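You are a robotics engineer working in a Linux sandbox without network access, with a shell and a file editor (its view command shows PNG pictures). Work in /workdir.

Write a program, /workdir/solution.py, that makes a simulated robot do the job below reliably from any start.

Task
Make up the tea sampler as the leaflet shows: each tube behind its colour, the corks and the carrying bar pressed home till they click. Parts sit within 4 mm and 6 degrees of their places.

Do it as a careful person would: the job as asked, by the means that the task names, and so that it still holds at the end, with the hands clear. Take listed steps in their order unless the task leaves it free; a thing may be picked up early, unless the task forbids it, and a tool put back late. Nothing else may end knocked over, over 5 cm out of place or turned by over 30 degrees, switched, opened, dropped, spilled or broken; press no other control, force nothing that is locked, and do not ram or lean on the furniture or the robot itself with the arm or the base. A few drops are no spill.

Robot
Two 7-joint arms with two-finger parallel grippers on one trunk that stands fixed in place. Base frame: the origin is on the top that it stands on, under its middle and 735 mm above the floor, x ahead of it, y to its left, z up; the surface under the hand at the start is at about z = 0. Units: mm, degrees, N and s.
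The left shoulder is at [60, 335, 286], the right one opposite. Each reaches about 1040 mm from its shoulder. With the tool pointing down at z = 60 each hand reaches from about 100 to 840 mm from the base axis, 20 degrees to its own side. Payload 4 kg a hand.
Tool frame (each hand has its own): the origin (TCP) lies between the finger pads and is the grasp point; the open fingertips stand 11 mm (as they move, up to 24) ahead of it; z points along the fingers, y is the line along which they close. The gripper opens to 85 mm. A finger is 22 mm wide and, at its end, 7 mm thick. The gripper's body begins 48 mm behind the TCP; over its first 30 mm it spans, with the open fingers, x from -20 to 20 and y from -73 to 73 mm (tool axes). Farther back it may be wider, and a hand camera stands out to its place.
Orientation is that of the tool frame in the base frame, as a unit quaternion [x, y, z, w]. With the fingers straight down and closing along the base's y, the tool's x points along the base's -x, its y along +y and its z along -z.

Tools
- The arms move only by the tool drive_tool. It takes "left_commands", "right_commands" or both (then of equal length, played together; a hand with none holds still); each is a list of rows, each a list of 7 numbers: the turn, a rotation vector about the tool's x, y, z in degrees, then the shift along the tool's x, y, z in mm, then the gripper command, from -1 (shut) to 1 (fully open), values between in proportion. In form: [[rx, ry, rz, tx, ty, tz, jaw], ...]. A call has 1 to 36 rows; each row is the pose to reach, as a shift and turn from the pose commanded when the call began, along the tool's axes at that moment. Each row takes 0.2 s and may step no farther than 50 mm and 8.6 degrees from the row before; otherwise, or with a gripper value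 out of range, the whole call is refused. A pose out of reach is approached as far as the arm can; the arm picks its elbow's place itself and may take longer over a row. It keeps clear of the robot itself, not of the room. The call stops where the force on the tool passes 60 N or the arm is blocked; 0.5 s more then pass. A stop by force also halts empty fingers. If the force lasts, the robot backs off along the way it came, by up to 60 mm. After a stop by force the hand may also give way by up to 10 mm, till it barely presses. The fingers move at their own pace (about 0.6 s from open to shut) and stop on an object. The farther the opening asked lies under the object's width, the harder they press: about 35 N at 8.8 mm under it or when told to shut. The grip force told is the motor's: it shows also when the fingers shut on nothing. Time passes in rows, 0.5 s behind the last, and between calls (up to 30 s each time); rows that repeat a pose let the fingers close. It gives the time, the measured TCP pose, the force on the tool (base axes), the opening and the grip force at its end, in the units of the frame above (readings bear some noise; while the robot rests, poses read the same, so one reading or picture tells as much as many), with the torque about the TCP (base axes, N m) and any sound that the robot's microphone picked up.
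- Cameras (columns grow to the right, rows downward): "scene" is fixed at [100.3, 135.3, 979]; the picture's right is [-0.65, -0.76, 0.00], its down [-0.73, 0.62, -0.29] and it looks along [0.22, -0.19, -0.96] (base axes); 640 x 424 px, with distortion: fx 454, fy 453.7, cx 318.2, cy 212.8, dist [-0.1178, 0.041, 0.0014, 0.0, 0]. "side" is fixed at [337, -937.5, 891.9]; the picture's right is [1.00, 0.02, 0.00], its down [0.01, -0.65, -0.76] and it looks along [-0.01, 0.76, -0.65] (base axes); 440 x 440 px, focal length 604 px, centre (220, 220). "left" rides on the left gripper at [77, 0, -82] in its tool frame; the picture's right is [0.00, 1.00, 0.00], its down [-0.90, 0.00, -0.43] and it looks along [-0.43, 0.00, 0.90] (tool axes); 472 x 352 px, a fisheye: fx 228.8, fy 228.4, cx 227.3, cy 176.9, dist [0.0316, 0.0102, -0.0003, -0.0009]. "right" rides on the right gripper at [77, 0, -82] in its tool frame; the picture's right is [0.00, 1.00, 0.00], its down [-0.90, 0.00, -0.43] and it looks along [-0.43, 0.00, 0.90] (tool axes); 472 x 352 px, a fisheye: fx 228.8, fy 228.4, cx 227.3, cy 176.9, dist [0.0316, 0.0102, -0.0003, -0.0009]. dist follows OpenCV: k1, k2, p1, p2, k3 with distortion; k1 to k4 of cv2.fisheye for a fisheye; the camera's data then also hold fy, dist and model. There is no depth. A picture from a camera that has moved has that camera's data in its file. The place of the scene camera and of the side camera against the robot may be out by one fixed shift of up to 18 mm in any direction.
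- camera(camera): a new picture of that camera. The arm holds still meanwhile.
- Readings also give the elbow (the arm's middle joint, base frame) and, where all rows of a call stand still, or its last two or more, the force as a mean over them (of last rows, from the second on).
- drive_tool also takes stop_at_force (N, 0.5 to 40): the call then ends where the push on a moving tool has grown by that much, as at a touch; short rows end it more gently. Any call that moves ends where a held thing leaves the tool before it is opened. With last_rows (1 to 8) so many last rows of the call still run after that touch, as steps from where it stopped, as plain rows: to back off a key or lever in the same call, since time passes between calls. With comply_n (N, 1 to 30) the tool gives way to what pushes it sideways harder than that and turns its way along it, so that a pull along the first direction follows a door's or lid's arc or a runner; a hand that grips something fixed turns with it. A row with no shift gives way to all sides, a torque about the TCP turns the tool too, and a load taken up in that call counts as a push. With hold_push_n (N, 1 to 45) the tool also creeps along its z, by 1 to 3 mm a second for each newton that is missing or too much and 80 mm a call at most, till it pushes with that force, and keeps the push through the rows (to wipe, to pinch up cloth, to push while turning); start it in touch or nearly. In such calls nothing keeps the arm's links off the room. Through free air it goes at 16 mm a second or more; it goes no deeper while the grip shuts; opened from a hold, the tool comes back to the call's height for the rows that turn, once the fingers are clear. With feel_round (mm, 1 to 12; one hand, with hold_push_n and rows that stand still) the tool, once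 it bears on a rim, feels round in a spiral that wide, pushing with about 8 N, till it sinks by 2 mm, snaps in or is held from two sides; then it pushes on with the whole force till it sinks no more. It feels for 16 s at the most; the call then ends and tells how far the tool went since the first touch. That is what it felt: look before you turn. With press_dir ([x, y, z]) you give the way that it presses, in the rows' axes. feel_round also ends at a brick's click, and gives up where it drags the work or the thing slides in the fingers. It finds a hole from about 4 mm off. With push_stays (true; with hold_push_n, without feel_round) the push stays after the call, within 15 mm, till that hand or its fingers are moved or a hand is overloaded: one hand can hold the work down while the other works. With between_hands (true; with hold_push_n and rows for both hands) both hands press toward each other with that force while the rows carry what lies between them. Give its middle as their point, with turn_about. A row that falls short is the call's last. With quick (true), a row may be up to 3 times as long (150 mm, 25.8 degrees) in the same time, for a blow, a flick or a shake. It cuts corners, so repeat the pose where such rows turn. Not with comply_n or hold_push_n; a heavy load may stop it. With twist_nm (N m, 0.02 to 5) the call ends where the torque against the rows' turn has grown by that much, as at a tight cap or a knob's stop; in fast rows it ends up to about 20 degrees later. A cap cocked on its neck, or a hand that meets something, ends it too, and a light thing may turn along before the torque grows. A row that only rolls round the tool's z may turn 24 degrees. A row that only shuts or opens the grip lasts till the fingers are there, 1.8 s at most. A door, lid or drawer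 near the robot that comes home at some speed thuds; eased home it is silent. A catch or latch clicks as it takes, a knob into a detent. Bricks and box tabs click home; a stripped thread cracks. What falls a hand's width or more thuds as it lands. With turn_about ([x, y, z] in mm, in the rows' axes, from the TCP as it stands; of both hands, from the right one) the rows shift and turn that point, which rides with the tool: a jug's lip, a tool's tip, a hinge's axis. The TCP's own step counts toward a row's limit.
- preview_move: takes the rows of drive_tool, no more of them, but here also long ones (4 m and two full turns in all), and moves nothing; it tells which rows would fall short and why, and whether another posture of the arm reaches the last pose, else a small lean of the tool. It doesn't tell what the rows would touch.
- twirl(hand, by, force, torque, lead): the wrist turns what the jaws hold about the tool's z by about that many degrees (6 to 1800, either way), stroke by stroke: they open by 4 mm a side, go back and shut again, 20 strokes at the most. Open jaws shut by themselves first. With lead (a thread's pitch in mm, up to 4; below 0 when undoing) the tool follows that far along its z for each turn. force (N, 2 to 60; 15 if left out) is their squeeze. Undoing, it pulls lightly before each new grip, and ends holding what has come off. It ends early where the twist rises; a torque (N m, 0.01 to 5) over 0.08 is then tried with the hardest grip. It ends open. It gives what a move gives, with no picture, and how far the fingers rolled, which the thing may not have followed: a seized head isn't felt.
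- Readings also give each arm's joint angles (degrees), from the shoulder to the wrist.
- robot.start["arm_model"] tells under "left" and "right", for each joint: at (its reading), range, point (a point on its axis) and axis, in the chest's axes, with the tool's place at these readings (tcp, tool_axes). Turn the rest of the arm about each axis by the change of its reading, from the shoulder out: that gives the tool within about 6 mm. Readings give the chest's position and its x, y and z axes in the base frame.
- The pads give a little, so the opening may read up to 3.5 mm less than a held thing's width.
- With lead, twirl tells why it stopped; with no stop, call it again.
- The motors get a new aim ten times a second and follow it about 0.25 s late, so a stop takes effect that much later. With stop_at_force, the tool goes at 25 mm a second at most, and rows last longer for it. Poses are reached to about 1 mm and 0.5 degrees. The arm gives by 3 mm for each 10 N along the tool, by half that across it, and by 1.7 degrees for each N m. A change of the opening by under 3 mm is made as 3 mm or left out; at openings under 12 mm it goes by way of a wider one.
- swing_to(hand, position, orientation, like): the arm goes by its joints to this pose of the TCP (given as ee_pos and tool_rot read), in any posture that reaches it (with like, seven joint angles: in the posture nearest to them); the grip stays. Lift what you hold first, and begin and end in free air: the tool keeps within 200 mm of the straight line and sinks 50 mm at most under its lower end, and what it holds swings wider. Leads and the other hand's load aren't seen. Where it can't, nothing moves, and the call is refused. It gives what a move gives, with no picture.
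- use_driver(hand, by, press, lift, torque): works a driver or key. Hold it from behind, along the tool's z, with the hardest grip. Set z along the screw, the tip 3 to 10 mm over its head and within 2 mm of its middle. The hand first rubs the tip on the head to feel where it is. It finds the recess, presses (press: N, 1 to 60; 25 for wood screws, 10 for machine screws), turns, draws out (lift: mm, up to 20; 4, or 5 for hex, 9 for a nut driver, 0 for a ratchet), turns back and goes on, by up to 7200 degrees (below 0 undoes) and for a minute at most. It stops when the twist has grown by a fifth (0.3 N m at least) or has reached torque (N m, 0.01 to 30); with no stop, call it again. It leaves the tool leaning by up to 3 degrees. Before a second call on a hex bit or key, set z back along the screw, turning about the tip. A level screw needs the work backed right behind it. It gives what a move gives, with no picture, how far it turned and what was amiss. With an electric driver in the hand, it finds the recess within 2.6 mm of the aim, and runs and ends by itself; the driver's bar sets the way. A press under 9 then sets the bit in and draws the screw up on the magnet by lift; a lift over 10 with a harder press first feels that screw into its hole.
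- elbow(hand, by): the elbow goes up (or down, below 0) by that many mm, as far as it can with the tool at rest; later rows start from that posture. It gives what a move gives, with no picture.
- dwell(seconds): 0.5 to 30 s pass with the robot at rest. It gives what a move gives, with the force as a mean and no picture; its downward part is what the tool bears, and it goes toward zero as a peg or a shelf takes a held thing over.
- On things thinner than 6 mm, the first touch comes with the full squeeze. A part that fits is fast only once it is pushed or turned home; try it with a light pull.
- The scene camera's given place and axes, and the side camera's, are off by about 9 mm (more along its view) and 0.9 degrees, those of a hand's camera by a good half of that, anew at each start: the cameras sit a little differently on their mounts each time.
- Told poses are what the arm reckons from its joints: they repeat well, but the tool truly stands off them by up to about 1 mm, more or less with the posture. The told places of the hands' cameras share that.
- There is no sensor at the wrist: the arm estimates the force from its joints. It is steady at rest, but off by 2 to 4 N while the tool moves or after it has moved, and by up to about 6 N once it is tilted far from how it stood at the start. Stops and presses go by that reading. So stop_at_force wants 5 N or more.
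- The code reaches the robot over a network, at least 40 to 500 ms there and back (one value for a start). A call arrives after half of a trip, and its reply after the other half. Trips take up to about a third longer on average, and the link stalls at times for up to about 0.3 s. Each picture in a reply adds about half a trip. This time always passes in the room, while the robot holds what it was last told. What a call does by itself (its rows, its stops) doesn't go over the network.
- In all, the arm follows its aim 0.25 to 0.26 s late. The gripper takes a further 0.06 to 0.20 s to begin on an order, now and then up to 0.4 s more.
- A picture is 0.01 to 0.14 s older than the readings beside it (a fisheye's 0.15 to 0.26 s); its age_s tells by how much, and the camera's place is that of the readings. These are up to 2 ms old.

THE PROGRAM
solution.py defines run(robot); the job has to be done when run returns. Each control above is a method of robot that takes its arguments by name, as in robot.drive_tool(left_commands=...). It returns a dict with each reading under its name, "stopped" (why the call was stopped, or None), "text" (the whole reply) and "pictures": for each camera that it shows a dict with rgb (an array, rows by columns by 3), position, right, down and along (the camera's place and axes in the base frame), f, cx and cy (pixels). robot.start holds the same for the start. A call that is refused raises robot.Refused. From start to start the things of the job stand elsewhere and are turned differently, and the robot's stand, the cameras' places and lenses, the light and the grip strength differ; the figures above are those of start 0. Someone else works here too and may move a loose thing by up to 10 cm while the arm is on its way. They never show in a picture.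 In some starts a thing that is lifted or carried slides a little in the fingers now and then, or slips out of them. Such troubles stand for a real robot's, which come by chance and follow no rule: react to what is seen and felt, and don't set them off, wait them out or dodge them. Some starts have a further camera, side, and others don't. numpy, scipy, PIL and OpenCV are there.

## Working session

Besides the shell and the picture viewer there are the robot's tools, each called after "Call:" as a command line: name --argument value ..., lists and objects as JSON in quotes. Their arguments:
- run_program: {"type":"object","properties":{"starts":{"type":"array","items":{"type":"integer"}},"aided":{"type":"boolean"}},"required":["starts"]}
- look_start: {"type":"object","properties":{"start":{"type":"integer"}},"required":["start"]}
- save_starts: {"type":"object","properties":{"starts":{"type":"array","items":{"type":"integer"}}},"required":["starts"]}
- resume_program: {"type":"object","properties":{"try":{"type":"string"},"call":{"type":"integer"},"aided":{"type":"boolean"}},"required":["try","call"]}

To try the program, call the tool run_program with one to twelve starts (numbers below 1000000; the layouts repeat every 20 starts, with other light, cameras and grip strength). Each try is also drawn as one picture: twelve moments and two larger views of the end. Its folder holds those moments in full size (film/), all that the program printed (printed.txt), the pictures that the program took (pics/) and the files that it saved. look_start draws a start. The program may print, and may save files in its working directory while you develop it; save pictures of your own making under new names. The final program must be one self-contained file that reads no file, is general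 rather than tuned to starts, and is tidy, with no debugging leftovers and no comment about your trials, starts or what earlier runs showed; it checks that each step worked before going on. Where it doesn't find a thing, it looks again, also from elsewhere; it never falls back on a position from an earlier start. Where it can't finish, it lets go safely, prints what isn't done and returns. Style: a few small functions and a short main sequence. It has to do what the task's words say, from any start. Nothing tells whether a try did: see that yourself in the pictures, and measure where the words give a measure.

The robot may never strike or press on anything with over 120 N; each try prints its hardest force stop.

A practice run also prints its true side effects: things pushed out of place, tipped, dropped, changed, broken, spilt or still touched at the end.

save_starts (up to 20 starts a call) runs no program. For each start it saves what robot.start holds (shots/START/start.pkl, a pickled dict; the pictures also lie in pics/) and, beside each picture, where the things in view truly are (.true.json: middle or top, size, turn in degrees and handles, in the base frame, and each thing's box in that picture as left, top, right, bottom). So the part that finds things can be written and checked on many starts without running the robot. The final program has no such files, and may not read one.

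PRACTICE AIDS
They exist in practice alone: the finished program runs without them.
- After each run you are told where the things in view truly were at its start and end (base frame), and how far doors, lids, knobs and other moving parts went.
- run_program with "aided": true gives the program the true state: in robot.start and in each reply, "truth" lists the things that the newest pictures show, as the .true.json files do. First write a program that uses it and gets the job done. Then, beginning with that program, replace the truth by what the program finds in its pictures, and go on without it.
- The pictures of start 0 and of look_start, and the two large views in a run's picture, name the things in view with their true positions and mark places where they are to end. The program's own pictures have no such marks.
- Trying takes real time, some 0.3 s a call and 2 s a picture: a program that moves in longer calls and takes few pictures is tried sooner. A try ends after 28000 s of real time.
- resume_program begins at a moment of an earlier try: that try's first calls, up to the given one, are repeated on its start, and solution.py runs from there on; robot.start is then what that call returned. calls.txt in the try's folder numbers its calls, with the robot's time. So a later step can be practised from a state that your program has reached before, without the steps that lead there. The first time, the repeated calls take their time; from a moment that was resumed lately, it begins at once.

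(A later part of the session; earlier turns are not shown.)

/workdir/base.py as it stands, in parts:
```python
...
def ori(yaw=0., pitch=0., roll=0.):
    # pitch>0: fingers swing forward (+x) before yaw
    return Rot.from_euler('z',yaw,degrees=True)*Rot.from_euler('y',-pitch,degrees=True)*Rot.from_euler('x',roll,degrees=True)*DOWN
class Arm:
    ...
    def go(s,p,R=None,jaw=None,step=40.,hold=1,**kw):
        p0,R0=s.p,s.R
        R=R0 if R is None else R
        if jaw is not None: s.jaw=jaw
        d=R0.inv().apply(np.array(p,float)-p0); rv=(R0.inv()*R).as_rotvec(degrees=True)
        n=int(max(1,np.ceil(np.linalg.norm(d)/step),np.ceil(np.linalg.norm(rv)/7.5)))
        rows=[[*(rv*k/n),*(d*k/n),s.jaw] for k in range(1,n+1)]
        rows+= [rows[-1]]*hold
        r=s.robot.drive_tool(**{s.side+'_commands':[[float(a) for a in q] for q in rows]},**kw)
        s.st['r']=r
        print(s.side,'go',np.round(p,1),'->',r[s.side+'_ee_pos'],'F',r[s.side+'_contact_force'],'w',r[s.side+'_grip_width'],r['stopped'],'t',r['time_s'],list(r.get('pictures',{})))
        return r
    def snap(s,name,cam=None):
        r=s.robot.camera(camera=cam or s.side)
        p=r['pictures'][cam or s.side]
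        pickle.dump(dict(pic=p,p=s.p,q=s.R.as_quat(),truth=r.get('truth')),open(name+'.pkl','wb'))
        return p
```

View /workdir/v/a.png

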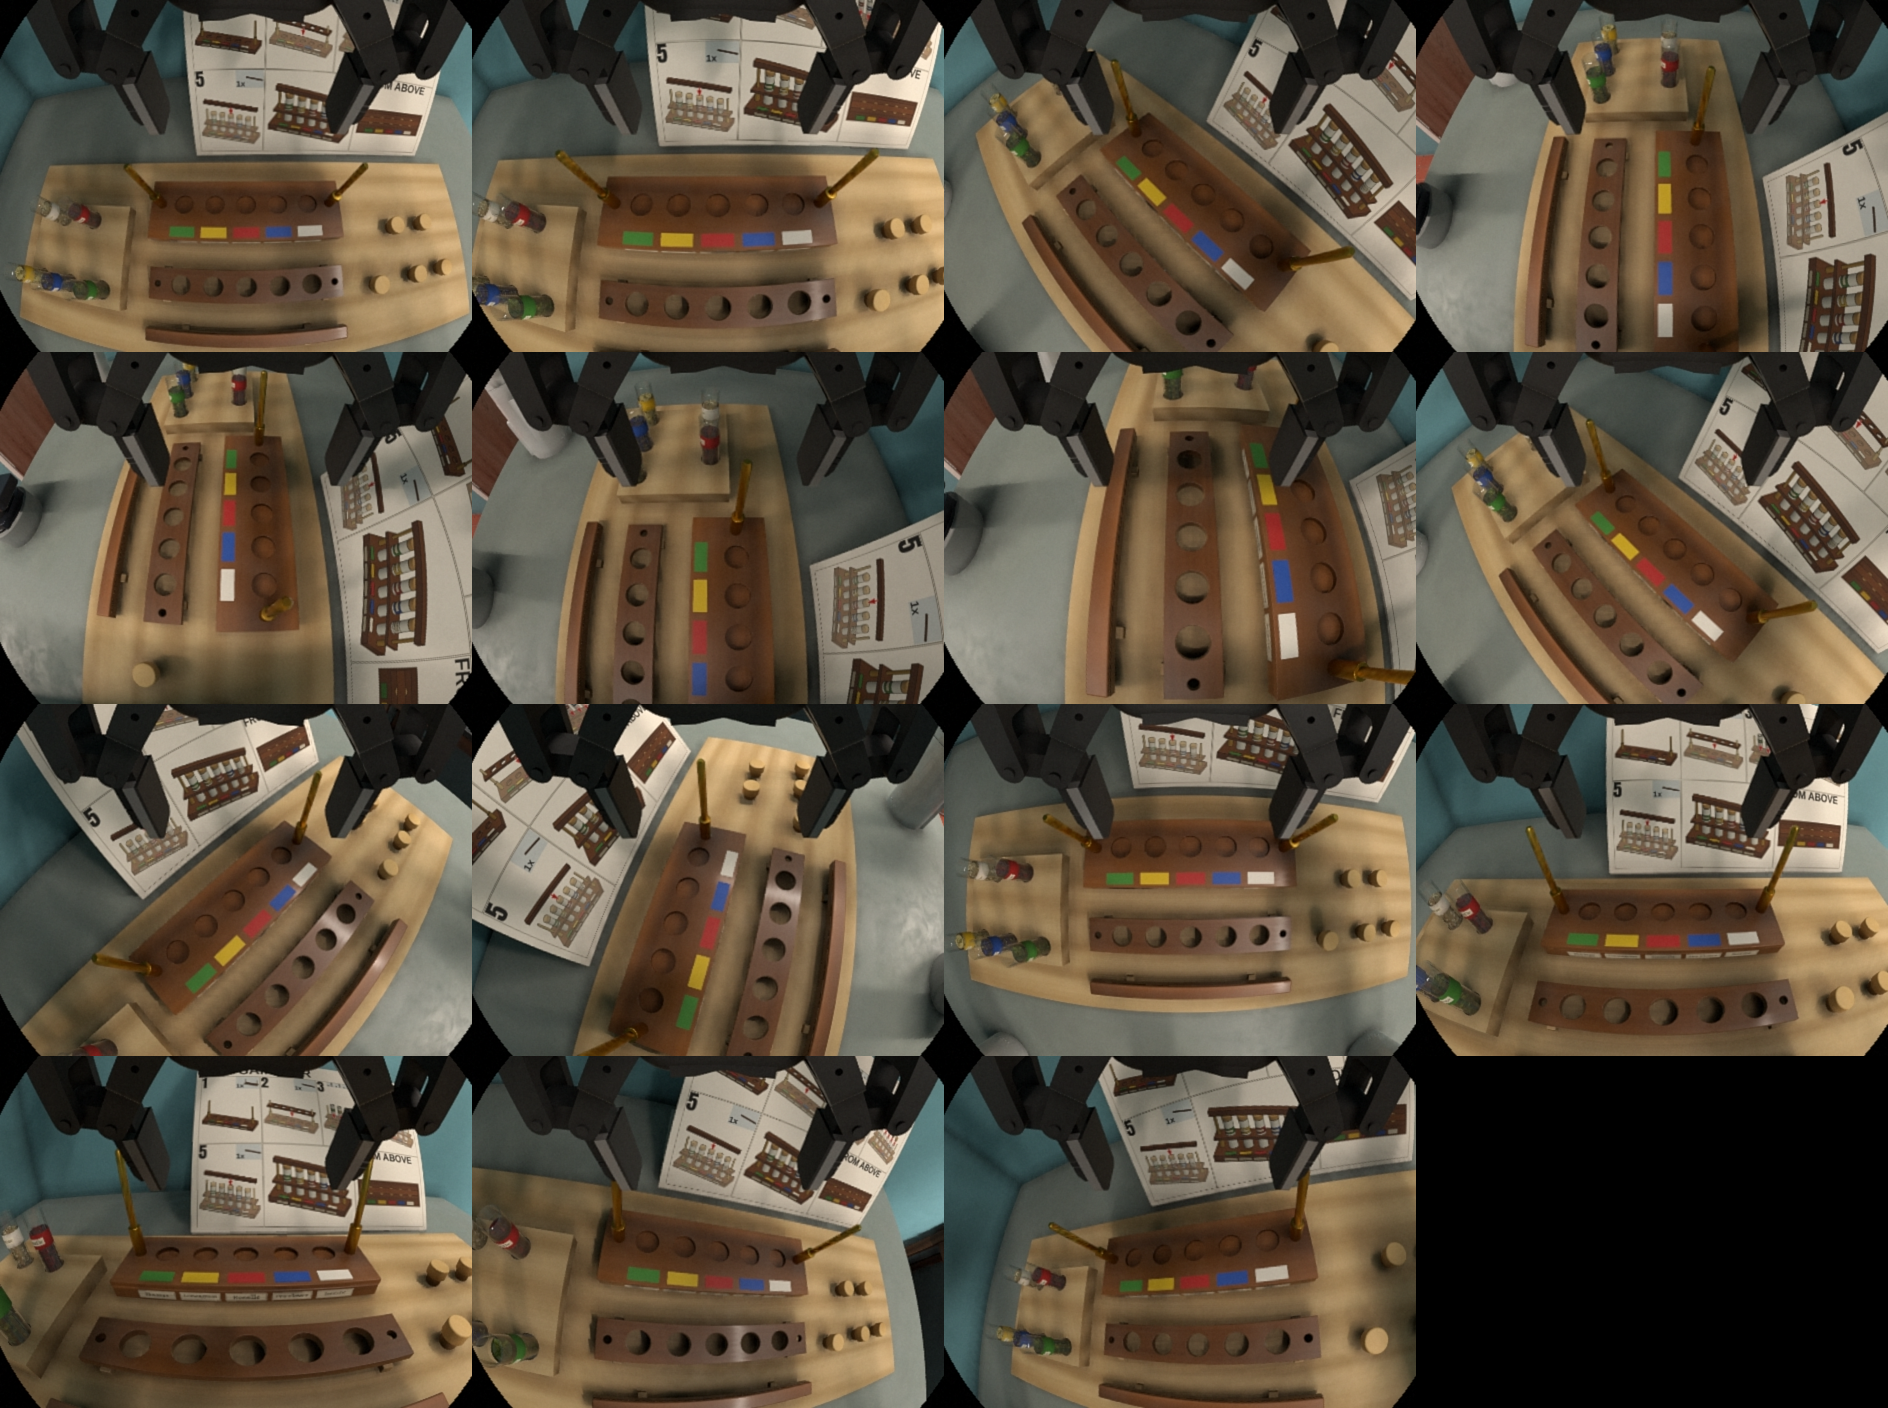

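```bash
cd /workdir; cat > vis0.py <<'E'
import numpy as np, cv2, pickle, glob
from scipy.spatial.transform import Rotation as Rot
from scipy.optimize import least_squares
from scipy import ndimage as ndi
class View:
    def __init__(s,pic,fix=None):
        s.pic=pic; s.rgb=pic['rgb'].astype(np.float32)
        s.p0=np.array(pic['position'],float)
        s.R0=Rot.from_matrix(np.array([pic['right'],pic['down'],pic['along']]).T).as_matrix()
        s.fix=np.zeros(6) if fix is None else fix
    def pose(s,fix=None):
        fix=s.fix if fix is None else fix
        return s.p0+s.R0@fix[:3], s.R0@Rot.from_rotvec(fix[3:6],degrees=True).as_matrix()
    def project(s,P,fix=None):
        fix=s.fix if fix is None else fix
        p,R=s.pose(fix); q=(np.asarray(P,float)-p)@R
        r=np.hypot(q[...,0],q[...,1])+1e-9; th=np.arctan2(r,q[...,2]); k=s.pic['dist']; t2=th*th
        d=th*(1+t2*(k[0]+t2*(k[1]+t2*(k[2]+t2*k[3]))))/r
        e=fix[6:10] if len(fix)>6 else np.zeros(4)
        return np.stack([s.pic['cx']+e[0]+(s.pic['f']+e[2])*d*q[...,0],s.pic['cy']+e[1]+(s.pic['fy']+e[2]+e[3])*d*q[...,1]],-1)
    def sample(s,uv):
        uv=np.asarray(uv,np.float32)
        return np.stack([ndi.map_coordinates(s.rgb[...,c],[uv[...,1],uv[...,0]],order=1,cval=0) for c in range(3)],-1)
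    def ortho(s,x0,x1,y0,y1,z,res=0.5):
        # picture: up = +x, left = +y
        X,Y=np.meshgrid(np.arange(x1,x0,-res),np.arange(y1,y0,-res),indexing='ij')
        uv=s.project(np.stack([X,Y,X*0+z],-1)).astype(np.float32)
        return cv2.remap(s.rgb,uv[...,0],uv[...,1],cv2.INTER_CUBIC)
def load(f,fix=None):
    d=pickle.load(open(f,'rb')); v=View(d['pic'],fix); v.d=d; return v
def save(f,im): cv2.imwrite(f,np.clip(im,0,255).astype(np.uint8)[:,:,::-1])
E
cat > t1.py <<'E'
from vis0 import *
# label centroids by colour, then triangulation + hand-eye
def blobs(v):
    o=v.ortho(340,430,-140,130,29,0.5)
    lab=cv2.cvtColor(np.clip(o,0,255).astype(np.uint8),cv2.COLOR_RGB2LAB).astype(float)
    R,G,B=np.moveaxis(o,-1,0)+1
    ms=[(G>R*1.3)&(G>B*1.3),(G>R*.75)&(B<G*.45)&(G>90),(R>G*2.6)&(R>B*2)&(R>90),(B>R*1.5)&(B>G*1.3),(B>R*.78)&(B>110)&(G>R*.85)&(B<R*1.2)]
    out=[]
    for k,m in enumerate(ms):
        m=cv2.morphologyEx(m.astype(np.uint8),cv2.MORPH_OPEN,np.ones((5,5)))
        n,l,st,c=cv2.connectedComponentsWithStats(m)
        if n<2: out.append(None); continue
        j=1+np.argmax(st[1:,4]); 
        out.append((430-c[j,1]*.5,130-c[j,0]*.5,st[j,3]*.5,st[j,2]*.5) if st[j,4]>1200 else None)
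    return out
for tag in 'rl':
  for f in sorted(glob.glob(f'runs/004_start0/{tag}??.pkl')):
    print(f[-7:-4],[None if b is None else tuple(round(float(a),1) for a in b) for b in blobs(load(f))])
E
python3 t1.py
```

```text
r00 [(381.7, 81.1, 12.0, 33.0), (381.5, 37.5, 15.0, 35.0), (382.2, -6.1, 12.5, 32.5), (382.4, -49.7, 13.0, 33.0), (382.3, -93.3, 14.0, 34.5)]
r01 [(381.7, 81.2, 13.0, 33.0), (381.9, 37.3, 15.0, 35.0), (382.2, -6.6, 12.0, 32.5), (382.2, -50.3, 13.0, 33.0), (382.4, -94.0, 14.5, 34.5)]
r02 [(383.4, 81.8, 13.0, 33.0), (383.5, 37.7, 15.0, 35.0), (383.8, -5.9, 13.0, 33.5), (383.8, -49.6, 13.5, 33.5), (384.0, -93.0, 14.0, 34.0)]
r03 [(384.7, 82.5, 13.0, 32.5), (384.8, 38.6, 14.5, 35.5), (385.2, -4.7, 12.5, 33.5), (385.3, -48.7, 13.0, 33.0), (385.3, -92.2, 14.0, 34.5)]
r04 [(383.7, 83.8, 12.5, 32.5), (383.8, 39.9, 15.5, 35.5), (384.0, -3.6, 13.5, 33.0), (384.3, -47.4, 13.0, 34.0), (384.3, -91.2, 14.0, 34.0)]
r05 [(384.5, 81.4, 12.5, 33.0), (384.6, 37.6, 15.5, 35.0), None, (385.0, -49.7, 13.5, 33.0), None]
r06 [(385.9, 84.2, 13.5, 34.0), (386.0, 39.5, 14.5, 34.0), (386.2, -3.5, 14.0, 34.5), (386.5, -47.5, 14.0, 34.5), (386.5, -91.5, 14.5, 34.5)]
r07 [(383.1, 81.6, 12.5, 32.5), (383.4, 37.6, 15.0, 35.0), (383.6, -6.2, 13.0, 33.5), (383.7, -49.8, 13.0, 33.0), (383.8, -93.3, 14.0, 34.5)]
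r08 [(380.2, 82.2, 13.0, 33.0), (380.3, 38.3, 15.0, 35.0), (380.8, -5.4, 11.5, 31.5), (380.6, -49.1, 12.5, 33.0), (380.7, -92.6, 14.0, 34.5)]
r09 [(380.2, 83.2, 13.0, 33.0), (380.3, 39.6, 15.0, 35.5), (380.9, -4.2, 11.0, 31.5), (380.7, -47.7, 13.0, 33.0), (380.8, -91.4, 15.0, 35.5)]
r10 [(382.0, 81.5, 12.5, 32.5), (382.1, 37.7, 14.5, 35.0), (382.3, -5.9, 12.0, 31.5), (382.2, -49.6, 13.0, 32.5), (382.5, -93.4, 14.5, 34.5)]
r11 [(382.5, 81.1, 12.5, 33.5), (382.7, 37.2, 15.0, 35.0), (382.7, -6.5, 13.5, 33.5), (383.0, -50.0, 13.5, 33.5), (383.3, -94.0, 14.5, 34.5)]
r12 [(384.3, 81.5, 13.0, 33.5), (384.7, 37.4, 15.0, 35.5), (384.7, -6.7, 13.0, 34.0), (385.2, -50.6, 14.0, 34.0), (385.5, -94.6, 14.5, 35.0)]
r13 [(382.3, 79.8, 13.0, 33.0), (382.4, 35.8, 15.5, 36.0), None, (382.9, -51.8, 13.0, 33.0), (382.9, -95.4, 14.5, 34.5)]
r14 [(382.0, 82.3, 12.5, 33.0), (382.0, 38.5, 14.5, 35.5), (382.3, -5.0, 14.0, 33.5), (382.3, -48.7, 13.5, 34.0), (382.5, -92.3, 14.5, 34.0)]
l00 [(385.5, 81.3, 12.5, 32.0), (385.4, 38.8, 15.5, 35.5), (385.4, -3.8, 10.5, 30.5), (385.0, -46.0, 12.5, 32.5), (384.9, -88.4, 14.5, 34.5)]
l01 [(386.0, 80.7, 12.5, 32.5), (385.6, 38.0, 15.5, 35.0), (385.6, -4.4, 11.0, 31.0), (385.6, -46.6, 13.0, 32.5), (385.5, -88.6, 14.5, 34.0)]
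l02 [(384.9, 82.3, 12.5, 32.0), (384.8, 39.7, 15.0, 35.0), (384.8, -2.7, 12.0, 31.0), (384.7, -45.0, 13.0, 32.5), (384.3, -87.0, 14.5, 34.0)]
l03 [(383.0, 83.3, 12.5, 32.0), (382.6, 41.2, 15.5, 34.0), (382.8, -1.0, 12.0, 31.5), (382.6, -43.3, 13.0, 32.5), (382.5, -85.7, 14.5, 34.0)]
l04 [(383.5, 81.4, 12.5, 31.5), (383.3, 39.3, 15.0, 36.0), (383.4, -3.2, 12.5, 32.0), (383.3, -45.1, 13.0, 32.5), (383.2, -87.7, 14.5, 34.5)]
l05 [(383.0, 84.2, 12.5, 32.0), (382.8, 41.9, 15.0, 35.0), None, (382.7, -42.6, 13.0, 32.5), None]
l06 [(381.1, 80.9, 13.5, 32.5), (380.5, 37.9, 15.0, 33.5), (381.0, -2.6, 13.0, 32.5), (380.8, -44.2, 13.5, 33.0), (380.8, -86.0, 14.0, 33.5)]
l07 [(384.9, 82.5, 12.5, 32.0), (384.7, 40.0, 15.0, 34.5), (384.7, -2.4, 12.0, 31.5), (384.5, -44.7, 13.5, 32.5), (384.3, -86.9, 14.5, 33.5)]
l08 [(384.6, 79.1, 12.5, 32.5), (384.6, 37.0, 15.5, 34.5), None, (384.2, -47.7, 13.0, 32.0), (384.1, -89.8, 15.0, 34.5)]
l09 [(383.3, 77.8, 13.0, 32.5), (383.5, 36.0, 15.0, 34.5), None, (383.0, -48.6, 12.5, 32.0), (382.8, -90.5, 15.0, 35.5)]
l10 [(383.2, 80.3, 12.5, 32.0), (382.6, 37.9, 15.5, 34.5), None, (382.1, -46.4, 13.0, 32.5), (382.0, -88.4, 14.5, 34.0)]
l11 [(388.1, 80.9, 13.0, 32.5), (388.0, 38.3, 15.5, 35.0), (388.0, -4.3, 12.0, 32.0), (387.7, -46.8, 13.0, 33.0), (387.5, -89.2, 14.5, 34.0)]
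l12 [(391.3, 81.5, 13.0, 33.0), (391.1, 38.3, 16.5, 35.5), (390.5, -5.0, 12.0, 32.5), (390.2, -47.6, 13.5, 33.5), (390.1, -90.3, 15.0, 34.5)]
l13 [(385.7, 79.3, 12.5, 32.0), (385.8, 37.5, 15.5, 34.5), None, (385.0, -47.4, 13.0, 32.0), (384.9, -89.1, 15.0, 34.5)]
l14 [(385.5, 82.8, 12.5, 32.5), (385.3, 40.2, 15.0, 35.0), (385.2, -2.5, 12.0, 31.5), (385.2, -44.9, 13.5, 33.0), (384.9, -87.1, 14.5, 34.0)]
```

```bash
cd /workdir; cat >> vis0.py <<'E'
def rect(cx,cy,z,sx,sy,step=3.,margin=1.5):
    P=[];T=[]
    for s in (-1,1):
        for y in np.linspace(-sy/2+margin,sy/2-margin,max(2,int(sy/step))): P.append([cx+s*sx/2,cy+y,z]);T.append([0,s,0])
        for x in np.linspace(-sx/2+margin,sx/2-margin,max(2,int(sx/step))): P.append([cx+x,cy+s*sy/2,z]);T.append([-s,0,0])
    return np.array(P,float),np.array(T,float)
def find_edges(v,P,T,fix,reach):
    uv=v.project(P,fix); t=v.project(P+T*.2,fix)-uv; t/=np.linalg.norm(t,axis=1,keepdims=True)+1e-9
    n=np.stack([t[:,1],-t[:,0]],1)
    s=np.arange(-reach-1,reach+1.01,.5)
    prof=sum(v.sample(uv[:,None]+n[:,None]*s[None,:,None]+t[:,None]*a) for a in (-1,0,1))/3
    g=np.linalg.norm(ndi.gaussian_filter1d(prof,1.2,axis=1,order=1,mode='nearest'),axis=2)
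    j=np.argmax(g[:,2:-2],1)+2; i=np.arange(len(j))
    a,b,c=g[i,j-1],g[i,j],g[i,j+1]
    ok=(b>=a)&(b>=c)&(b>2)
    d=s[j]+.5*np.clip(.5*(a-c)/(a-2*b+c-1e-9),-1,1)
    h,w=v.rgb.shape[:2]
    ok&=(uv[:,0]>6)&(uv[:,0]<w-7)&(uv[:,1]>6)&(uv[:,1]<h-7)
    return uv+n*d[:,None],n,ok
E
cat > t2.py <<'E'
from vis0 import *
np.set_printoptions(precision=2,suppress=True,linewidth=150)
def labels(pitch,w,h):
    L=[rect(0,pitch*k,0,h,w) for k in range(-2,3)]
    return np.vstack([l[0] for l in L]),np.vstack([l[1] for l in L])
P0,T0=labels(43,34,14)
def place(x,P,T):
    R=Rot.from_rotvec(x[3:6],degrees=True); return R.apply(P)+x[:3],R.apply(T)
def scaled(pitch,w,h):
    k=np.round(P0[:,1]/43); P=P0.copy(); P[:,1]=k*pitch+(P0[:,1]-k*43)*w/34; P[:,0]*=h/14; return P
import sys
res={}
for tag in 'rl':
  V=[load(f) for f in sorted(glob.glob(f'runs/004_start0/{tag}??.pkl'))]
  # per-view init
  E=[]
  for v in V:
    x=np.array([383.5,-4.5,29,0,0,0.])
    for reach in (7,4,3,2):
        P,T=place(x,P0,T0); e,n,ok=find_edges(v,P,T,v.fix,reach)
        f=lambda q:np.r_[(((v.project(place(np.r_[q[:3],0,0,q[3]],P0,T0)[0])-e)*n).sum(1))[ok]]
        q=least_squares(f,x[[0,1,2,5]],loss='cauchy',f_scale=reach/4).x; x=np.r_[q[:3],0,0,q[3]]
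    r=f(q); good=ok.copy(); good[ok]=abs(r)<1
    E.append((e,n,good))
  for nf in (6,10):
    def F(z):
        P,_=place(z[:6],scaled(*z[6:9]),T0)
        return np.concatenate([((v.project(P,z[9:])-e)*n).sum(1)[ok] for v,(e,n,ok) in zip(V,E)])
    s=least_squares(F,np.r_[383.5,-4.5,29,0,0,0,43,34,14,np.zeros(nf)],loss='soft_l1',f_scale=.3)
    z=s.x; print(tag,'rack',z[:6],'dims',z[6:9],'fix',z[9:],'rms',np.std(s.fun))
    if nf==6:
      res[tag]=z
      for v,(e,n,ok) in zip(V,E):
        P,_=place(z[:6],scaled(*z[6:9]),T0)
        f=lambda q:((v.project(P+q,z[9:])-e)*n).sum(1)[ok]
        s=least_squares(f,np.zeros(3),loss='soft_l1',f_scale=.3); print('   ',s.x,round(np.std(s.fun),2),ok.sum(), v.d['p'], Rot.from_quat(v.d['q']).inv().apply(v.p0-v.d['p']))
pickle.dump(res,open('cal0.pkl','wb'))
E
python3 t2.py
```

```text
r rack [382.62  -4.26  32.46   0.04  -0.54  -0.13] dims [43.05 34.39 14.38] fix [ 2.71  1.04  1.04  0.01 -0.22  0.31] rms 0.20458855741048607
    [-0.06  0.18  0.15] 0.14 150 [399.8  -3.5 249.6] [ 76.4   -0.35 -81.2 ]
    [0.09 0.04 0.22] 0.12 150 [419.7  -4.6 190.3] [ 76.5   -0.55 -81.4 ]
    [-0.    0.01  0.08] 0.1 150 [401.   -3.8 190.2] [ 76.67  -0.39 -81.32]
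    [ 0.17 -0.11 -0.2 ] 0.13 150 [379.3  30.1 189.7] [ 77.3   -0.45 -81.2 ]
    [-0.03  0.01 -0.22] 0.14 138 [399.8 -60.1 190.2] [ 77.53  -0.47 -81.08]
    [-0.14 -0.08 -0.71] 0.13 120 [400.7  79.7 189.7] [ 77.49  -0.37 -81.21]
    [-0.09 -0.07 -0.04] 0.14 150 [310.2  -3.8 120.9] [ 77.11  -0.54 -81.19]
    [-0.15 -0.09  0.08] 0.1 150 [400.4  -4.3 199.8] [ 76.96  -0.67 -81.38]
    [-0.34  0.22 -0.02] 0.11 150 [400.4  -3.6 199.8] [ 76.73  -0.25 -81.26]
    [-0.02  0.07 -0.24] 0.11 150 [380.  -30.5 189.8] [ 76.67   0.07 -81.14]
    [ 0.31  0.04 -0.17] 0.15 150 [399.2  -3.4 200.2] [ 75.89  -0.33 -81.32]
    [-0.31  0.07 -0.1 ] 0.11 150 [360.5  -4.2 190.1] [ 76.68  -0.02 -80.76]
    [-0.07 -0.17  0.28] 0.13 150 [330.3  -4.6 150.3] [ 76.71   0.   -81.08]
    [ 0.26 -0.24 -0.14] 0.17 150 [400.1  59.9 200.2] [ 76.43  -0.26 -80.96]
    [0.05 0.17 0.41] 0.13 150 [399.7 -59.9 198.6] [ 76.2   -0.31 -81.31]
r rack [382.63  -4.25  32.49   0.02  -0.6   -0.11] dims [43.01 34.35 14.37] fix [ 2.96  1.49 -0.97 -0.42 -0.19  0.28  0.32  2.12  1.82  0.16] rms 0.20062105264690705
l rack [382.56  -3.95  17.58  -0.15  -0.92  -0.01] dims [43.21 34.5  14.47] fix [ 1.83 -6.13  3.8  -0.01 -0.32 -0.27] rms 1.436342706280389
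    [-0.13  0.04  0.02] 0.12 149 [400.8  -3.8 249.4] [ 76.73   0.34 -82.05]
    [ 0.11 -0.1   0.17] 0.14 150 [419.5  -4.5 190.4] [ 76.56   0.22 -81.75]
    [ 0.06 -0.07  0.16] 0.11 150 [401.   -3.6 190.2] [ 76.99   0.05 -81.54]
    [0.   0.11 0.06] 0.16 150 [380.   29.6 190.5] [ 76.6    0.12 -81.7 ]
    [ 0.08 -0.2   0.62] 0.15 136 [399.1 -59.5 189.4] [ 77.1    0.02 -82.  ]
    [-0.24 -0.31 -0.23] 0.14 124 [400.6  79.9 190.1] [ 76.7    0.25 -81.5 ]
    [0.02 0.5  0.08] 0.17 142 [311.6  -4.  119.9] [ 76.8    0.63 -81.9 ]
    [-0.01  0.1   0.34] 0.11 150 [399.9  -4.3 199.2] [ 76.86  -0.01 -81.9 ]
    [ 0.06 -0.18 -0.22] 0.15 150 [399.9  -4.1 200.3] [ 77.01  -0.05 -81.76]
    [ 0.17 -0.06 -0.5 ] 0.14 150 [380.  -29.9 189.6] [ 76.94   0.54 -81.67]
    [-5.18  0.    0.61] 0.16 149 [399.3  -3.9 199.9] [ 76.6    0.04 -81.91]
    [-2.98 -0.41  1.65] 3.82 67 [360.8  -4.2 190. ] [ 76.53  -0.03 -81.69]
    [-0.9  -0.47 -0.11] 0.28 121 [330.3  -3.5 150.2] [ 76.71   0.19 -81.59]
    [ 0.24 -5.33  0.4 ] 0.18 150 [400.3  60.2 199.8] [ 76.84   0.07 -81.76]
    [-0.11  5.27  1.39] 0.11 150 [399.8 -59.7 200.6] [ 76.87   0.21 -81.79]
l rack [382.55  -3.94  17.64  -0.05  -0.82  -0.02] dims [43.25 34.54 14.48] fix [ 1.61 -6.01  4.8  -0.    0.03 -0.21  1.24 -0.05 -0.82 -0.55] rms 1.421050237645954
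```

```bash
cd /workdir; python3 - <<'E'
s=open('t2.py').read()
s=s.replace("""  for v in V:
    x=np.array([383.5,-4.5,29,0,0,0.])""","""  for v in V:
    v.p0=v.d['p']+v.R0@(Rot.from_matrix(np.array([[0,1,0],[-.902,0,-.4317],[-.4317,0,.902]]).T).inv().apply([77,0,-82])) if len(sys.argv)>1 else v.p0
    x=np.array([383.,-4.5,32,0,0,0.])""").replace("(7,4,3,2)","(9,7,4,3,2)").replace(", v.d['p'], Rot.from_quat(v.d['q']).inv().apply(v.p0-v.d['p']))",", v.d['p'], v.pic['position']-v.d['p']-v.R0@(Rot.from_matrix(np.array([[0,1,0],[-.902,0,-.4317],[-.4317,0,.902]]).T).inv().apply([77,0,-82])))")
open('t2.py','w').write(s)
E
python3 t2.py; python3 t2.py 1 | grep rack
```

```text
r rack [382.62  -4.26  32.46   0.04  -0.54  -0.13] dims [43.05 34.39 14.38] fix [ 2.71  1.04  1.04  0.01 -0.22  0.31] rms 0.2045894088447343
    [-0.06  0.18  0.15] 0.14 150 [399.8  -3.5 249.6] [ 0.53 -0.25 -0.86]
    [0.09 0.04 0.22] 0.12 150 [419.7  -4.6 190.3] [ 0.43 -0.46 -0.66]
    [-0.    0.01  0.08] 0.1 150 [401.   -3.8 190.2] [ 0.42 -0.14 -0.8 ]
    [ 0.17 -0.11 -0.2 ] 0.13 150 [379.3  30.1 189.7] [ 0.62 -0.41 -0.9 ]
    [-0.03  0.01 -0.22] 0.14 138 [399.8 -60.1 190.2] [ 0.63 -0.52 -0.9 ]
    [-0.14 -0.08 -0.71] 0.13 120 [400.7  79.7 189.7] [ 0.57 -0.4  -0.71]
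    [-0.09 -0.07 -0.04] 0.14 150 [310.2  -3.8 120.9] [ 0.57 -0.28 -0.96]
    [-0.15 -0.09  0.08] 0.1 150 [400.4  -4.3 199.8] [ 0.49 -0.46 -0.64]
    [-0.34  0.22 -0.02] 0.11 150 [400.4  -3.6 199.8] [-0.   -0.13 -0.91]
    [-0.02  0.07 -0.24] 0.11 150 [380.  -30.5 189.8] [ 0.32 -0.02 -1.07]
    [ 0.31  0.04 -0.17] 0.15 150 [399.2  -3.4 200.2] [ 0.81 -0.16 -1.02]
    [-0.31  0.07 -0.1 ] 0.11 150 [360.5  -4.2 190.1] [ 0.75 -0.02 -1.01]
    [-0.07 -0.17  0.28] 0.13 150 [330.3  -4.6 150.3] [ 0.73  0.14 -0.82]
    [ 0.26 -0.24 -0.14] 0.17 150 [400.1  59.9 200.2] [ 0.56 -0.54 -0.91]
    [0.05 0.17 0.41] 0.13 150 [399.7 -59.9 198.6] [ 0.77  0.02 -0.76]
r rack [382.63  -4.25  32.49   0.02  -0.6   -0.11] dims [43.01 34.35 14.37] fix [ 2.96  1.49 -0.97 -0.42 -0.19  0.28  0.32  2.12  1.82  0.16] rms 0.20062184269995686
l rack [382.57  -3.93  17.87  -0.12  -1.48   0.  ] dims [43.19 34.5  14.45] fix [ 1.65 -5.97  3.58 -0.   -0.28 -0.27] rms 1.427212926082119
    [-0.14  0.06  0.1 ] 0.12 149 [400.8  -3.8 249.4] [ 0.17  0.37 -0.03]
    [ 0.11 -0.12  0.23] 0.14 150 [419.5  -4.5 190.4] [ 0.38  0.28 -0.31]
    [ 0.05 -0.1   0.22] 0.11 150 [401.   -3.6 190.2] [-0.07  0.02 -0.49]
    [0.   0.09 0.11] 0.16 150 [380.   29.6 190.5] [ 0.07  0.34 -0.35]
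    [ 0.06 -0.23  0.65] 0.14 136 [399.1 -59.5 189.4] [ 0.18 -0.16 -0.05]
    [-0.23 -0.31 -0.14] 0.14 124 [400.6  79.9 190.1] [-0.02  0.28 -0.52]
    [0.05 0.5  0.03] 0.17 142 [311.6  -4.  119.9] [-0.47  0.09 -0.2 ]
    [-0.02  0.08  0.4 ] 0.11 150 [399.9  -4.3 199.2] [ 0.01  0.16 -0.11]
    [ 0.05 -0.19 -0.16] 0.15 150 [399.9  -4.1 200.3] [ 0.12  0.24 -0.31]
    [ 0.15 -0.09 -0.42] 0.14 150 [380.  -29.9 189.6] [ 0.49  0.22 -0.47]
    [-5.1  -0.    0.66] 0.16 149 [399.3  -3.9 199.9] [ 0.31  0.08 -0.23]
    [-3.26 -0.45  1.72] 3.83 64 [360.8  -4.2 190. ] [ 0.52 -0.06 -0.19]
    [ 3.85  1.33 -4.74] 0.29 115 [330.3  -3.5 150.2] [ 0.47  0.13 -0.19]
    [ 0.23 -5.22  0.42] 0.18 150 [400.3  60.2 199.8] [ 0.11  0.12 -0.35]
    [-0.12  5.14  1.44] 0.11 150 [399.8 -59.7 200.6] [ 0.09  0.37 -0.13]
l rack [382.55  -3.92  17.93  -0.02  -1.37  -0.01] dims [43.23 34.53 14.46] fix [ 1.43 -5.83  4.49 -0.05  0.04 -0.21  1.1   0.2  -0.75 -0.53] rms 1.4134552170247268
r rack [382.11  -4.09  32.99  -0.    -0.72  -0.15] dims [43.07 34.41 14.38] fix [ 2.97  0.66  1.17 -0.04 -0.29  0.28] rms 0.19917547091711355
r rack [382.13  -4.09  32.98  -0.03  -0.76  -0.14] dims [43.07 34.4  14.38] fix [ 3.34  0.79 -0.38  0.18  0.12  0.29  1.95 -0.8   1.48 -0.05] rms 0.19499142478699294
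l rack [382.36  -4.12  33.43  -0.11  -0.18  -0.05] dims [43.03 34.39 14.41] fix [ 2.55 -0.54 -9.3  -0.18 -0.45 -0.3 ] rms 1.249997543598215
l rack [382.36  -4.12  33.43  -0.11  -0.18  -0.05] dims [43.04 34.4  14.42] fix [ 2.51 -0.6  -9.19 -0.05 -0.46 -0.3  -0.06 -0.6  -0.04 -0.07] rms 1.249141926436206
```

```bash
cd /workdir; cat >> vis0.py <<'E'
MOUNT_R=Rot.from_matrix(np.array([[0,1,0],[-.902,0,-.4317],[-.4317,0,.902]]).T)
def load2(f,fix):
    v=load(f,np.array(fix,float)); v.p0=v.d['p']+v.R0@MOUNT_R.inv().apply([77,0,-82]); return v
def circle(cx,cy,z,r,n=24):
    a=np.arange(n)*2*np.pi/n
    return np.stack([cx+r*np.cos(a),cy+r*np.sin(a),a*0+z],1),np.stack([-np.sin(a),np.cos(a),a*0],1)
def cat(L): return np.vstack([l[0] for l in L]),np.vstack([l[1] for l in L])
def cyl(v,x,y,z0,z1,r,n=12):
    c=v.pose()[0]; d=np.array([x-c[0],y-c[1]]); D=np.linalg.norm(d); d/=D; m=np.array([-d[1],d[0]])
    a=min(r/D,1); P=[];T=[]
    for s in (-1,1):
        q=np.array([x,y])+r*(s*m*np.sqrt(1-a*a)-d*a)
        for z in np.linspace(z0,z1,n): P.append([*q,z]);T.append([0,0,s])
    return np.array(P),np.array(T,float)
def gn(f,x,scale,it=8):
    x=np.array(x,float)
    for _ in range(it):
        r=f(x); J=np.stack([(f(x+1e-3*e)-r)/1e-3 for e in np.eye(len(x))],1)
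        w=1/(1+(r/scale)**2)
        x=x-np.linalg.solve(J.T@(J*w[:,None])+1e-4*np.eye(len(x)),J.T@(w*r))
    return x
def fit(V,model,x,reaches=(4,3,2,2)):
    for reach in reaches:
        E=[find_edges(v,*model(x,v),v.fix,reach) for v in V]
        f=lambda q:np.concatenate([((v.project(model(q,v)[0])-e)*n).sum(1)[ok] for v,(e,n,ok) in zip(V,E)])
        x=gn(f,x,reach/5,4)
    r=f(x); return x,np.mean(abs(r)<.6),len(r)
E
cat > t3.py <<'E'
from vis0 import *
np.set_printoptions(precision=2,suppress=True,linewidth=150)
V=[load2(f,[2.97,0.66,1.17,-0.04,-0.29,0.28]) for f in sorted(glob.glob(f'runs/004_start0/r??.pkl'))]
print('plate holes',fit(V,lambda q,v:cat([circle(q[0],q[1]+k*q[3],q[2],q[4]) for k in range(-2,3)]),[311,-4,25,43,14]))
print('plate small',fit(V,lambda q,v:cat([circle(q[0],q[1]+k*q[3],q[2],q[4]) for k in (-1,1)]),[311,-4,25,118,4.5]))
print('plate outl',fit(V,lambda q,v:rect(*q,step=8,margin=3) if 0 else (rect(0,0,0,44,260,8,3)[0]*[q[3]/44,q[4]/260,1]+q[:3],rect(0,0,0,44,260,8,3)[1]),[311,-4,25,44,260]))
print('pockets',fit(V,lambda q,v:cat([circle(q[0],q[1]+k*q[3],q[2],q[4]) for k in range(-2,3)]),[421,-4,33,43,13.5]))
print('rack outl',fit(V,lambda q,v:(rect(0,0,0,84,270,8,3)[0]*[q[3]/84,q[4]/270,1]+q[:3],rect(0,0,0,84,270,8,3)[1]),[413,-4,33,84,270]))
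print('bar outl',fit(V,lambda q,v:(rect(0,0,0,18,260,8,3)[0]*[q[3]/18,q[4]/260,1]+q[:3],rect(0,0,0,18,260,8,3)[1]),[241,-4,34,18,260]))
for s in (-1,1):
  print('post',fit(V,lambda q,v:cyl(v,q[0],q[1],85,138,q[2]),[421,-4+s*118,4],(6,4,3,2)))
  print('post low',fit(V,lambda q,v:cyl(v,q[0],q[1],38,62,q[2]),[421,-4+s*118,6],(6,4,3,2)))
# vertical section through the posts
ims=[]
for k in (12,11):
  v=V[k]
  for yc in (114,-122):
    Z,Y=np.meshgrid(np.arange(160,0,-.2),np.arange(yc+20,yc-20,-.2),indexing='ij')
    uv=v.project(np.stack([Z*0+421,Y,Z],-1)).astype(np.float32)
    im=cv2.remap(v.rgb,uv[...,0],uv[...,1],cv2.INTER_CUBIC)*1.4
    for z in range(0,160,10):
        cv2.line(im,(0,int((160-z)*5)),(15,int((160-z)*5)),(255,255,255),1); cv2.putText(im,str(z),(16,int((160-z)*5)+4),0,.4,(255,255,255))
    ims.append(im)
save('v/a.png',np.hstack(ims+[V[1].ortho(280,480,-150,150,33,.25)[:800]*1.4]))
E
python3 t3.py
```

```text
plate holes (array([310.79,  -3.92,  24.2 ,  43.  ,  13.24]), np.float64(0.8172106824925816), 1685)
plate small (array([310.79,  -3.98,  24.56, 118.03,   4.43]), np.float64(0.936923076923077), 650)
plate outl (array([310.86,  -3.93,  24.42,  43.7 , 259.92]), np.float64(0.7946692991115498), 1013)
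pockets (array([420.75,  -4.33,  32.42,  43.03,  13.49]), np.float64(0.78287841191067), 1612)
rack outl (array([413.43,  -4.03,  32.18,  85.64, 270.35]), np.float64(0.7738825591586328), 1141)
bar outl (array([240.64,  -3.94,  32.81,  16.66, 259.62]), np.float64(0.8761904761904762), 630)
post (array([ 420.88, -122.46,    3.73]), np.float64(0.8487972508591065), 291)
post low (array([ 421.07, -122.6 ,    6.54]), np.float64(0.7715231788079471), 302)
post (array([421.51, 114.23,   3.76]), np.float64(0.8292682926829268), 328)
post low (array([421.6 , 114.24,   6.57]), np.float64(0.6828478964401294), 309)
```

View /workdir/v/a.png

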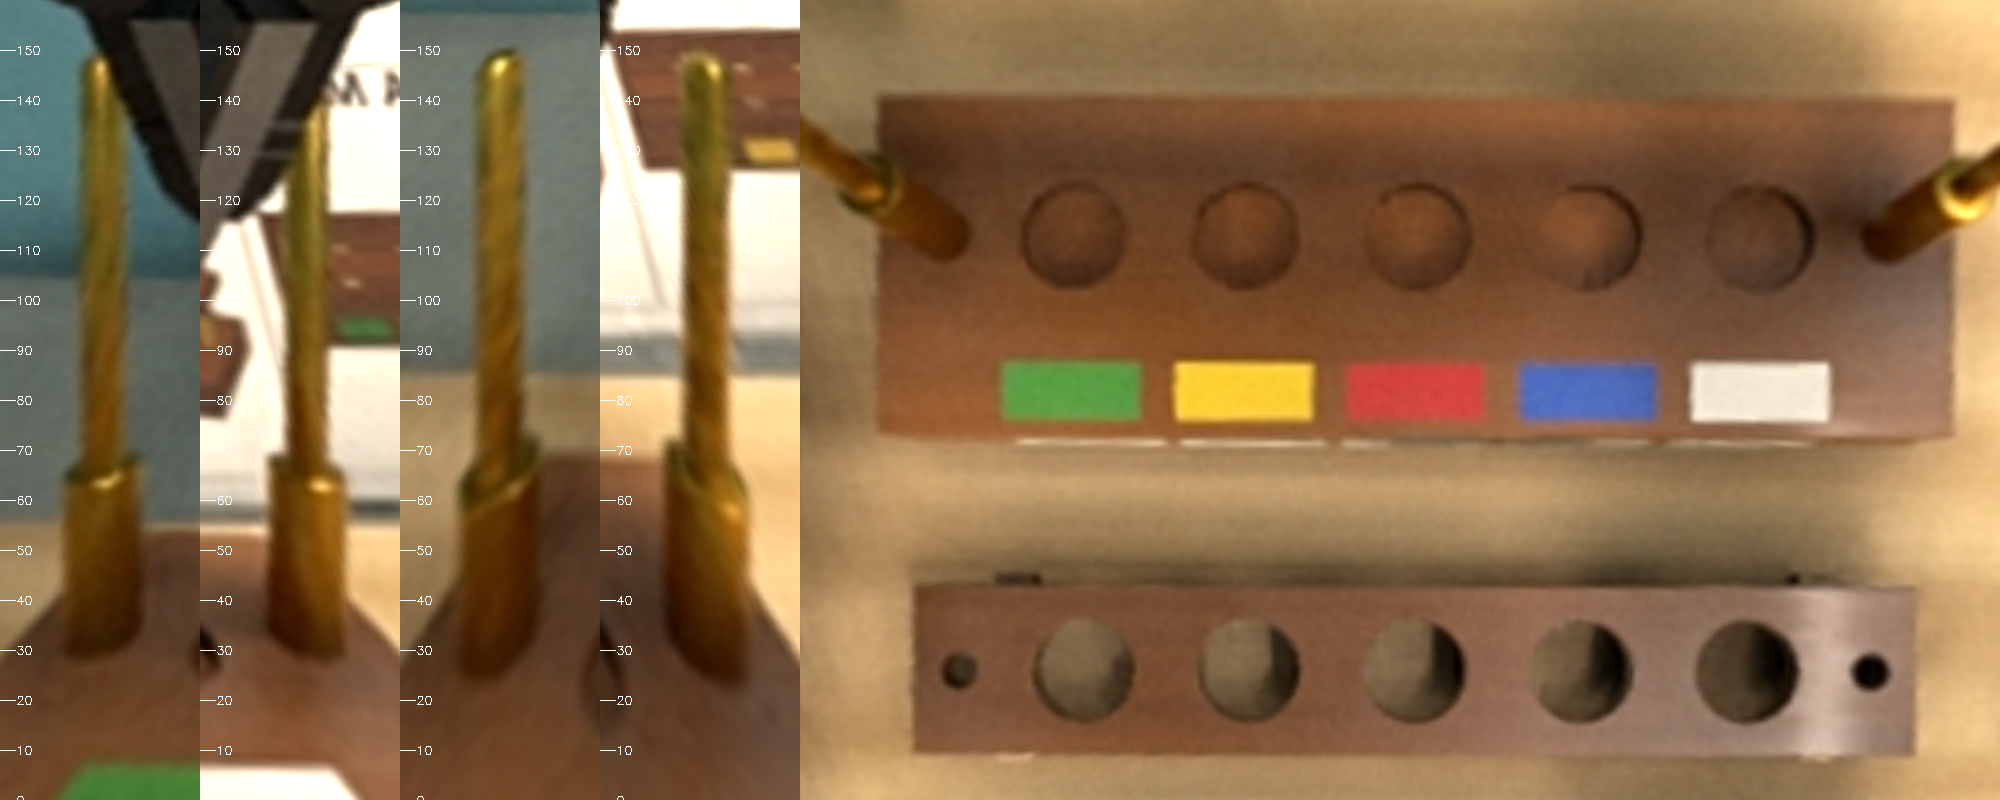

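```bash
cd /workdir; python3 - <<'E'
s=open('base.py').read()
s=s.replace("        print(s.side,'go'","        print(s.side[0],'go'").replace(",list(r.get('pictures',{})))",",'g',r[s.side+'_gripper_force'],'T',r[s.side+'_wrist_torque'],[l for l in r['text'].split('\\n') if not l.startswith(('left','right','chest','time_s'))])")
s+='''    def fine(s,p,R,tol=.2,**kw):
        for k in range(4):
            s.go(p,R,**kw)
            e=np.linalg.norm(s.p-p); a=np.degrees((s.R*R.inv()).magnitude())
            print('     err',np.round(s.p-p,2),round(a,2))
            if e<tol and a<.2: break
def J(w): return float(np.clip(w/42.5-1,-1,1))
'''
open('base.py','w').write(s)
E
cat base.py > solution.py; cat >> solution.py <<'E'
def run(robot):
    st={'r':robot.start}
    L=Arm(robot,'left',st); R=Arm(robot,'right',st)
    L.go([350,330,300],ori())
    O=ori(-90)
    R.go([311,-4,200],O,jaw=J(56))
    R.fine([310.8,-4,80],O); R.snap('p0')
    r=robot.camera(camera='right'); print(r.keys())
    R.fine([310.8,-4,34],O); R.snap('p1')
    R.go(R.p,O,jaw=-1,hold=5); R.snap('p2')
    R.go([310.8,-4,180],O); R.snap('p3')
    R.fine([421.2,-4.1,168],O); R.snap('p4')
    L.go([330,200,200],ori(30,20,-40)); L.snap('p5'); L.go([350,330,300],ori())
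    for z in (160,157,154,150,145):
        R.go([421.2,-4.1,z],O,step=2,stop_at_force=8)
    R.snap('p6')
    R.go([421.2,-4.1,70],O,step=5,stop_at_force=8)
    R.snap('p7')
    R.go(R.p,O,jaw=J(56),hold=4)
    R.go([421.2,-4.1,200],O); R.snap('p8')
E
```

```text
(no output)
```

Call:
run_program --starts '[0]' --aided true

```text
start 0: the program ran to its end; ended at 47 s after 36 calls; force stops 0; side effects: none; picture: runs/005_start0/film.png
truly, at the start (base frame, mm): hole plate middle [311.0, -4.0, 21.0], turned -90.0 degrees; green tea tube middle [291.0, 196.0, 57.0], turned -90.0 degrees; yellow tea tube middle [291.0, 316.0, 57.0], turned -90.0 degrees; red tea tube middle [391.0, 226.0, 57.0], turned -90.0 degrees; blue tea tube middle [291.0, 256.0, 57.0], turned -90.0 degrees; white tea tube middle [391.0, 286.0, 57.0], turned -90.0 degrees; cork middle [297.0, -191.0, 22.0], turned 29.0 degrees; cork middle [301.0, -264.0, 22.0], turned -90.0 degrees; cork middle [301.0, -324.0, 22.0], turned -90.0 degrees; cork middle [381.0, -234.0, 22.0], turned -90.0 degrees; cork middle [381.0, -294.0, 22.0], turned -90.0 degrees; carrying bar middle [241.0, -4.0, 26.0], turned -90.0 degrees; sampler rack middle [413.0, -4.0, 79.0], turned -90.0 degrees; sampler work board middle [351.0, -4.0, 16.0], turned -90.0 degrees; sampler leaflet middle [614.0, -133.0, 133.0], turned -90.0 degrees
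truly, at the end (base frame, mm): hole plate middle [422.0, -5.0, 71.0], turned -90.0 degrees; green tea tube middle [291.0, 196.0, 57.0], turned -90.0 degrees; yellow tea tube middle [291.0, 316.0, 57.0], turned -90.0 degrees; red tea tube middle [391.0, 226.0, 57.0], turned -90.0 degrees; blue tea tube middle [291.0, 256.0, 57.0], turned -90.0 degrees; white tea tube middle [391.0, 286.0, 57.0], turned -90.0 degrees; cork middle [297.0, -191.0, 22.0], turned 29.0 degrees; cork middle [301.0, -264.0, 22.0], turned -90.0 degrees; cork middle [301.0, -324.0, 22.0], turned -90.0 degrees; cork middle [381.0, -234.0, 22.0], turned -90.0 degrees; cork middle [381.0, -294.0, 22.0], turned -90.0 degrees; carrying bar middle [241.0, -4.0, 26.0], turned -90.0 degrees; sampler rack middle [414.0, -4.0, 79.0], turned -90.0 degrees; sampler work board middle [351.0, -4.0, 16.0], turned -90.0 degrees; sampler leaflet middle [614.0, -133.0, 133.0], turned -90.0 degrees
0.7 0.3 0.3] 0.18
r go [310.8  -4.   34. ] -> [310.0, -3.7, 33.3] F [1.2, 1.7, -1.4] w 56.0 None t 17.1 g 0.1 T [-0.3, 0.26, 0.0] []
     err [-0.8  0.3 -0.7] 0.6
r go [310.   -3.7  33.3] -> [310.5, -4.1, 33.3] F [0.3, 1.1, -1.1] w 44.0 None t 19.4 g 34.6 T [-0.11, 0.05, -0.06] []
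r go [310.8  -4.  180. ] -> [309.8, -5.4, 180.5] F [0.8, 1.5, -2.0] w 44.0 None t 21.4 g 34.4 T [-0.29, 0.19, -0.05] []
r go [421.2  -4.1 168. ] -> [421.9, -3.6, 167.3] F [1.1, 1.7, -0.8] w 44.0 None t 23.3 g 34.5 T [-0.38, 0.21, -0.02] []
     err [ 0.7  0.5 -0.7] 0.16
r go [421.2  -4.1 168. ] -> [421.1, -4.2, 168.7] F [1.6, 2.1, -1.3] w 44.0 None t 24.4 g 34.4 T [-0.39, 0.24, -0.02] []
     err [-0.1 -0.1  0.7] 0.16
r go [421.2  -4.1 168. ] -> [421.0, -4.2, 168.5] F [1.6, 2.1, -1.4] w 44.0 None t 25.5 g 34.7 T [-0.39, 0.25, -0.03] []
     err [-0.2 -0.1  0.5] 0.16
r go [421.2  -4.1 168. ] -> [421.0, -4.0, 166.8] F [2.0, 2.2, -0.8] w 44.0 None t 26.6 g 35.0 T [-0.35, 0.42, -0.02] []
     err [-0.2  0.1 -1.2] 0.36
l go [330 200 200] -> [334.8, 227.8, 221.6] F [0.6, -2.7, 0.0] w 85.2 None t 29.3 g 0.0 T [0.12, 0.13, 0.09] []
l go [350 330 300] -> [350.4, 330.3, 299.7] F [1.3, 0.9, -0.3] w 85.2 None t 31.8 g 0.1 T [-0.18, -0.03, -0.04] []
r go [421.2  -4.1 160. ] -> [421.3, -3.9, 160.3] F [1.5, 2.7, 0.2] w 44.0 None t 33.5 g 34.3 T [-0.34, 0.25, -0.05] []
r go [421.2  -4.1 157. ] -> [421.2, -4.0, 157.1] F [2.1, 2.7, 0.1] w 44.0 None t 34.9 g 34.1 T [-0.33, 0.42, -0.08] []
r go [421.2  -4.1 154. ] -> [421.2, -4.0, 153.5] F [2.1, 2.3, 0.0] w 44.0 None t 36.2 g 35.3 T [-0.33, 0.26, -0.08] []
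r go [421.2  -4.1 150. ] -> [420.9, -4.1, 150.2] F [2.6, 2.5, -0.5] w 44.0 None t 37.5 g 34.6 T [-0.45, 0.32, -0.06] []
r go [421.2  -4.1 145. ] -> [420.6, -4.0, 145.1] F [2.2, 2.2, 0.4] w 44.0 None t 39.0 g 34.9 T [-0.25, 0.39, 0.0] []
r go [421.2  -4.1  70. ] -> [421.6, -3.6, 83.3] F [0.9, 0.3, 1.0] w 44.0 stopped in row 16 (right hand): the force on the tool changed by as much as was asked; the commanded pose now lies on the row's line, as far along as the tool got t 43.3 g 34.8 T [0.16, 0.24, 0.03] ["stopped in row 16 (right hand): the force on the tool changed by as much as was asked; the commanded pose now lies on the row's line, as far along as the tool got"]
r go [421.6  -3.6  83.3] -> [421.6, -3.7, 83.2] F [1.0, -0.4, 0.0] w 56.4 None t 45.3 g 0.1 T [0.03, 0.11, 0.03] []
r go [421.2  -4.1 200. ] -> [422.3, -4.9, 200.3] F [0.6, 2.3, -0.7] w 56.4 None t 46.8 g 0.1 T [-0.38, 0.19, -0.05] []
```

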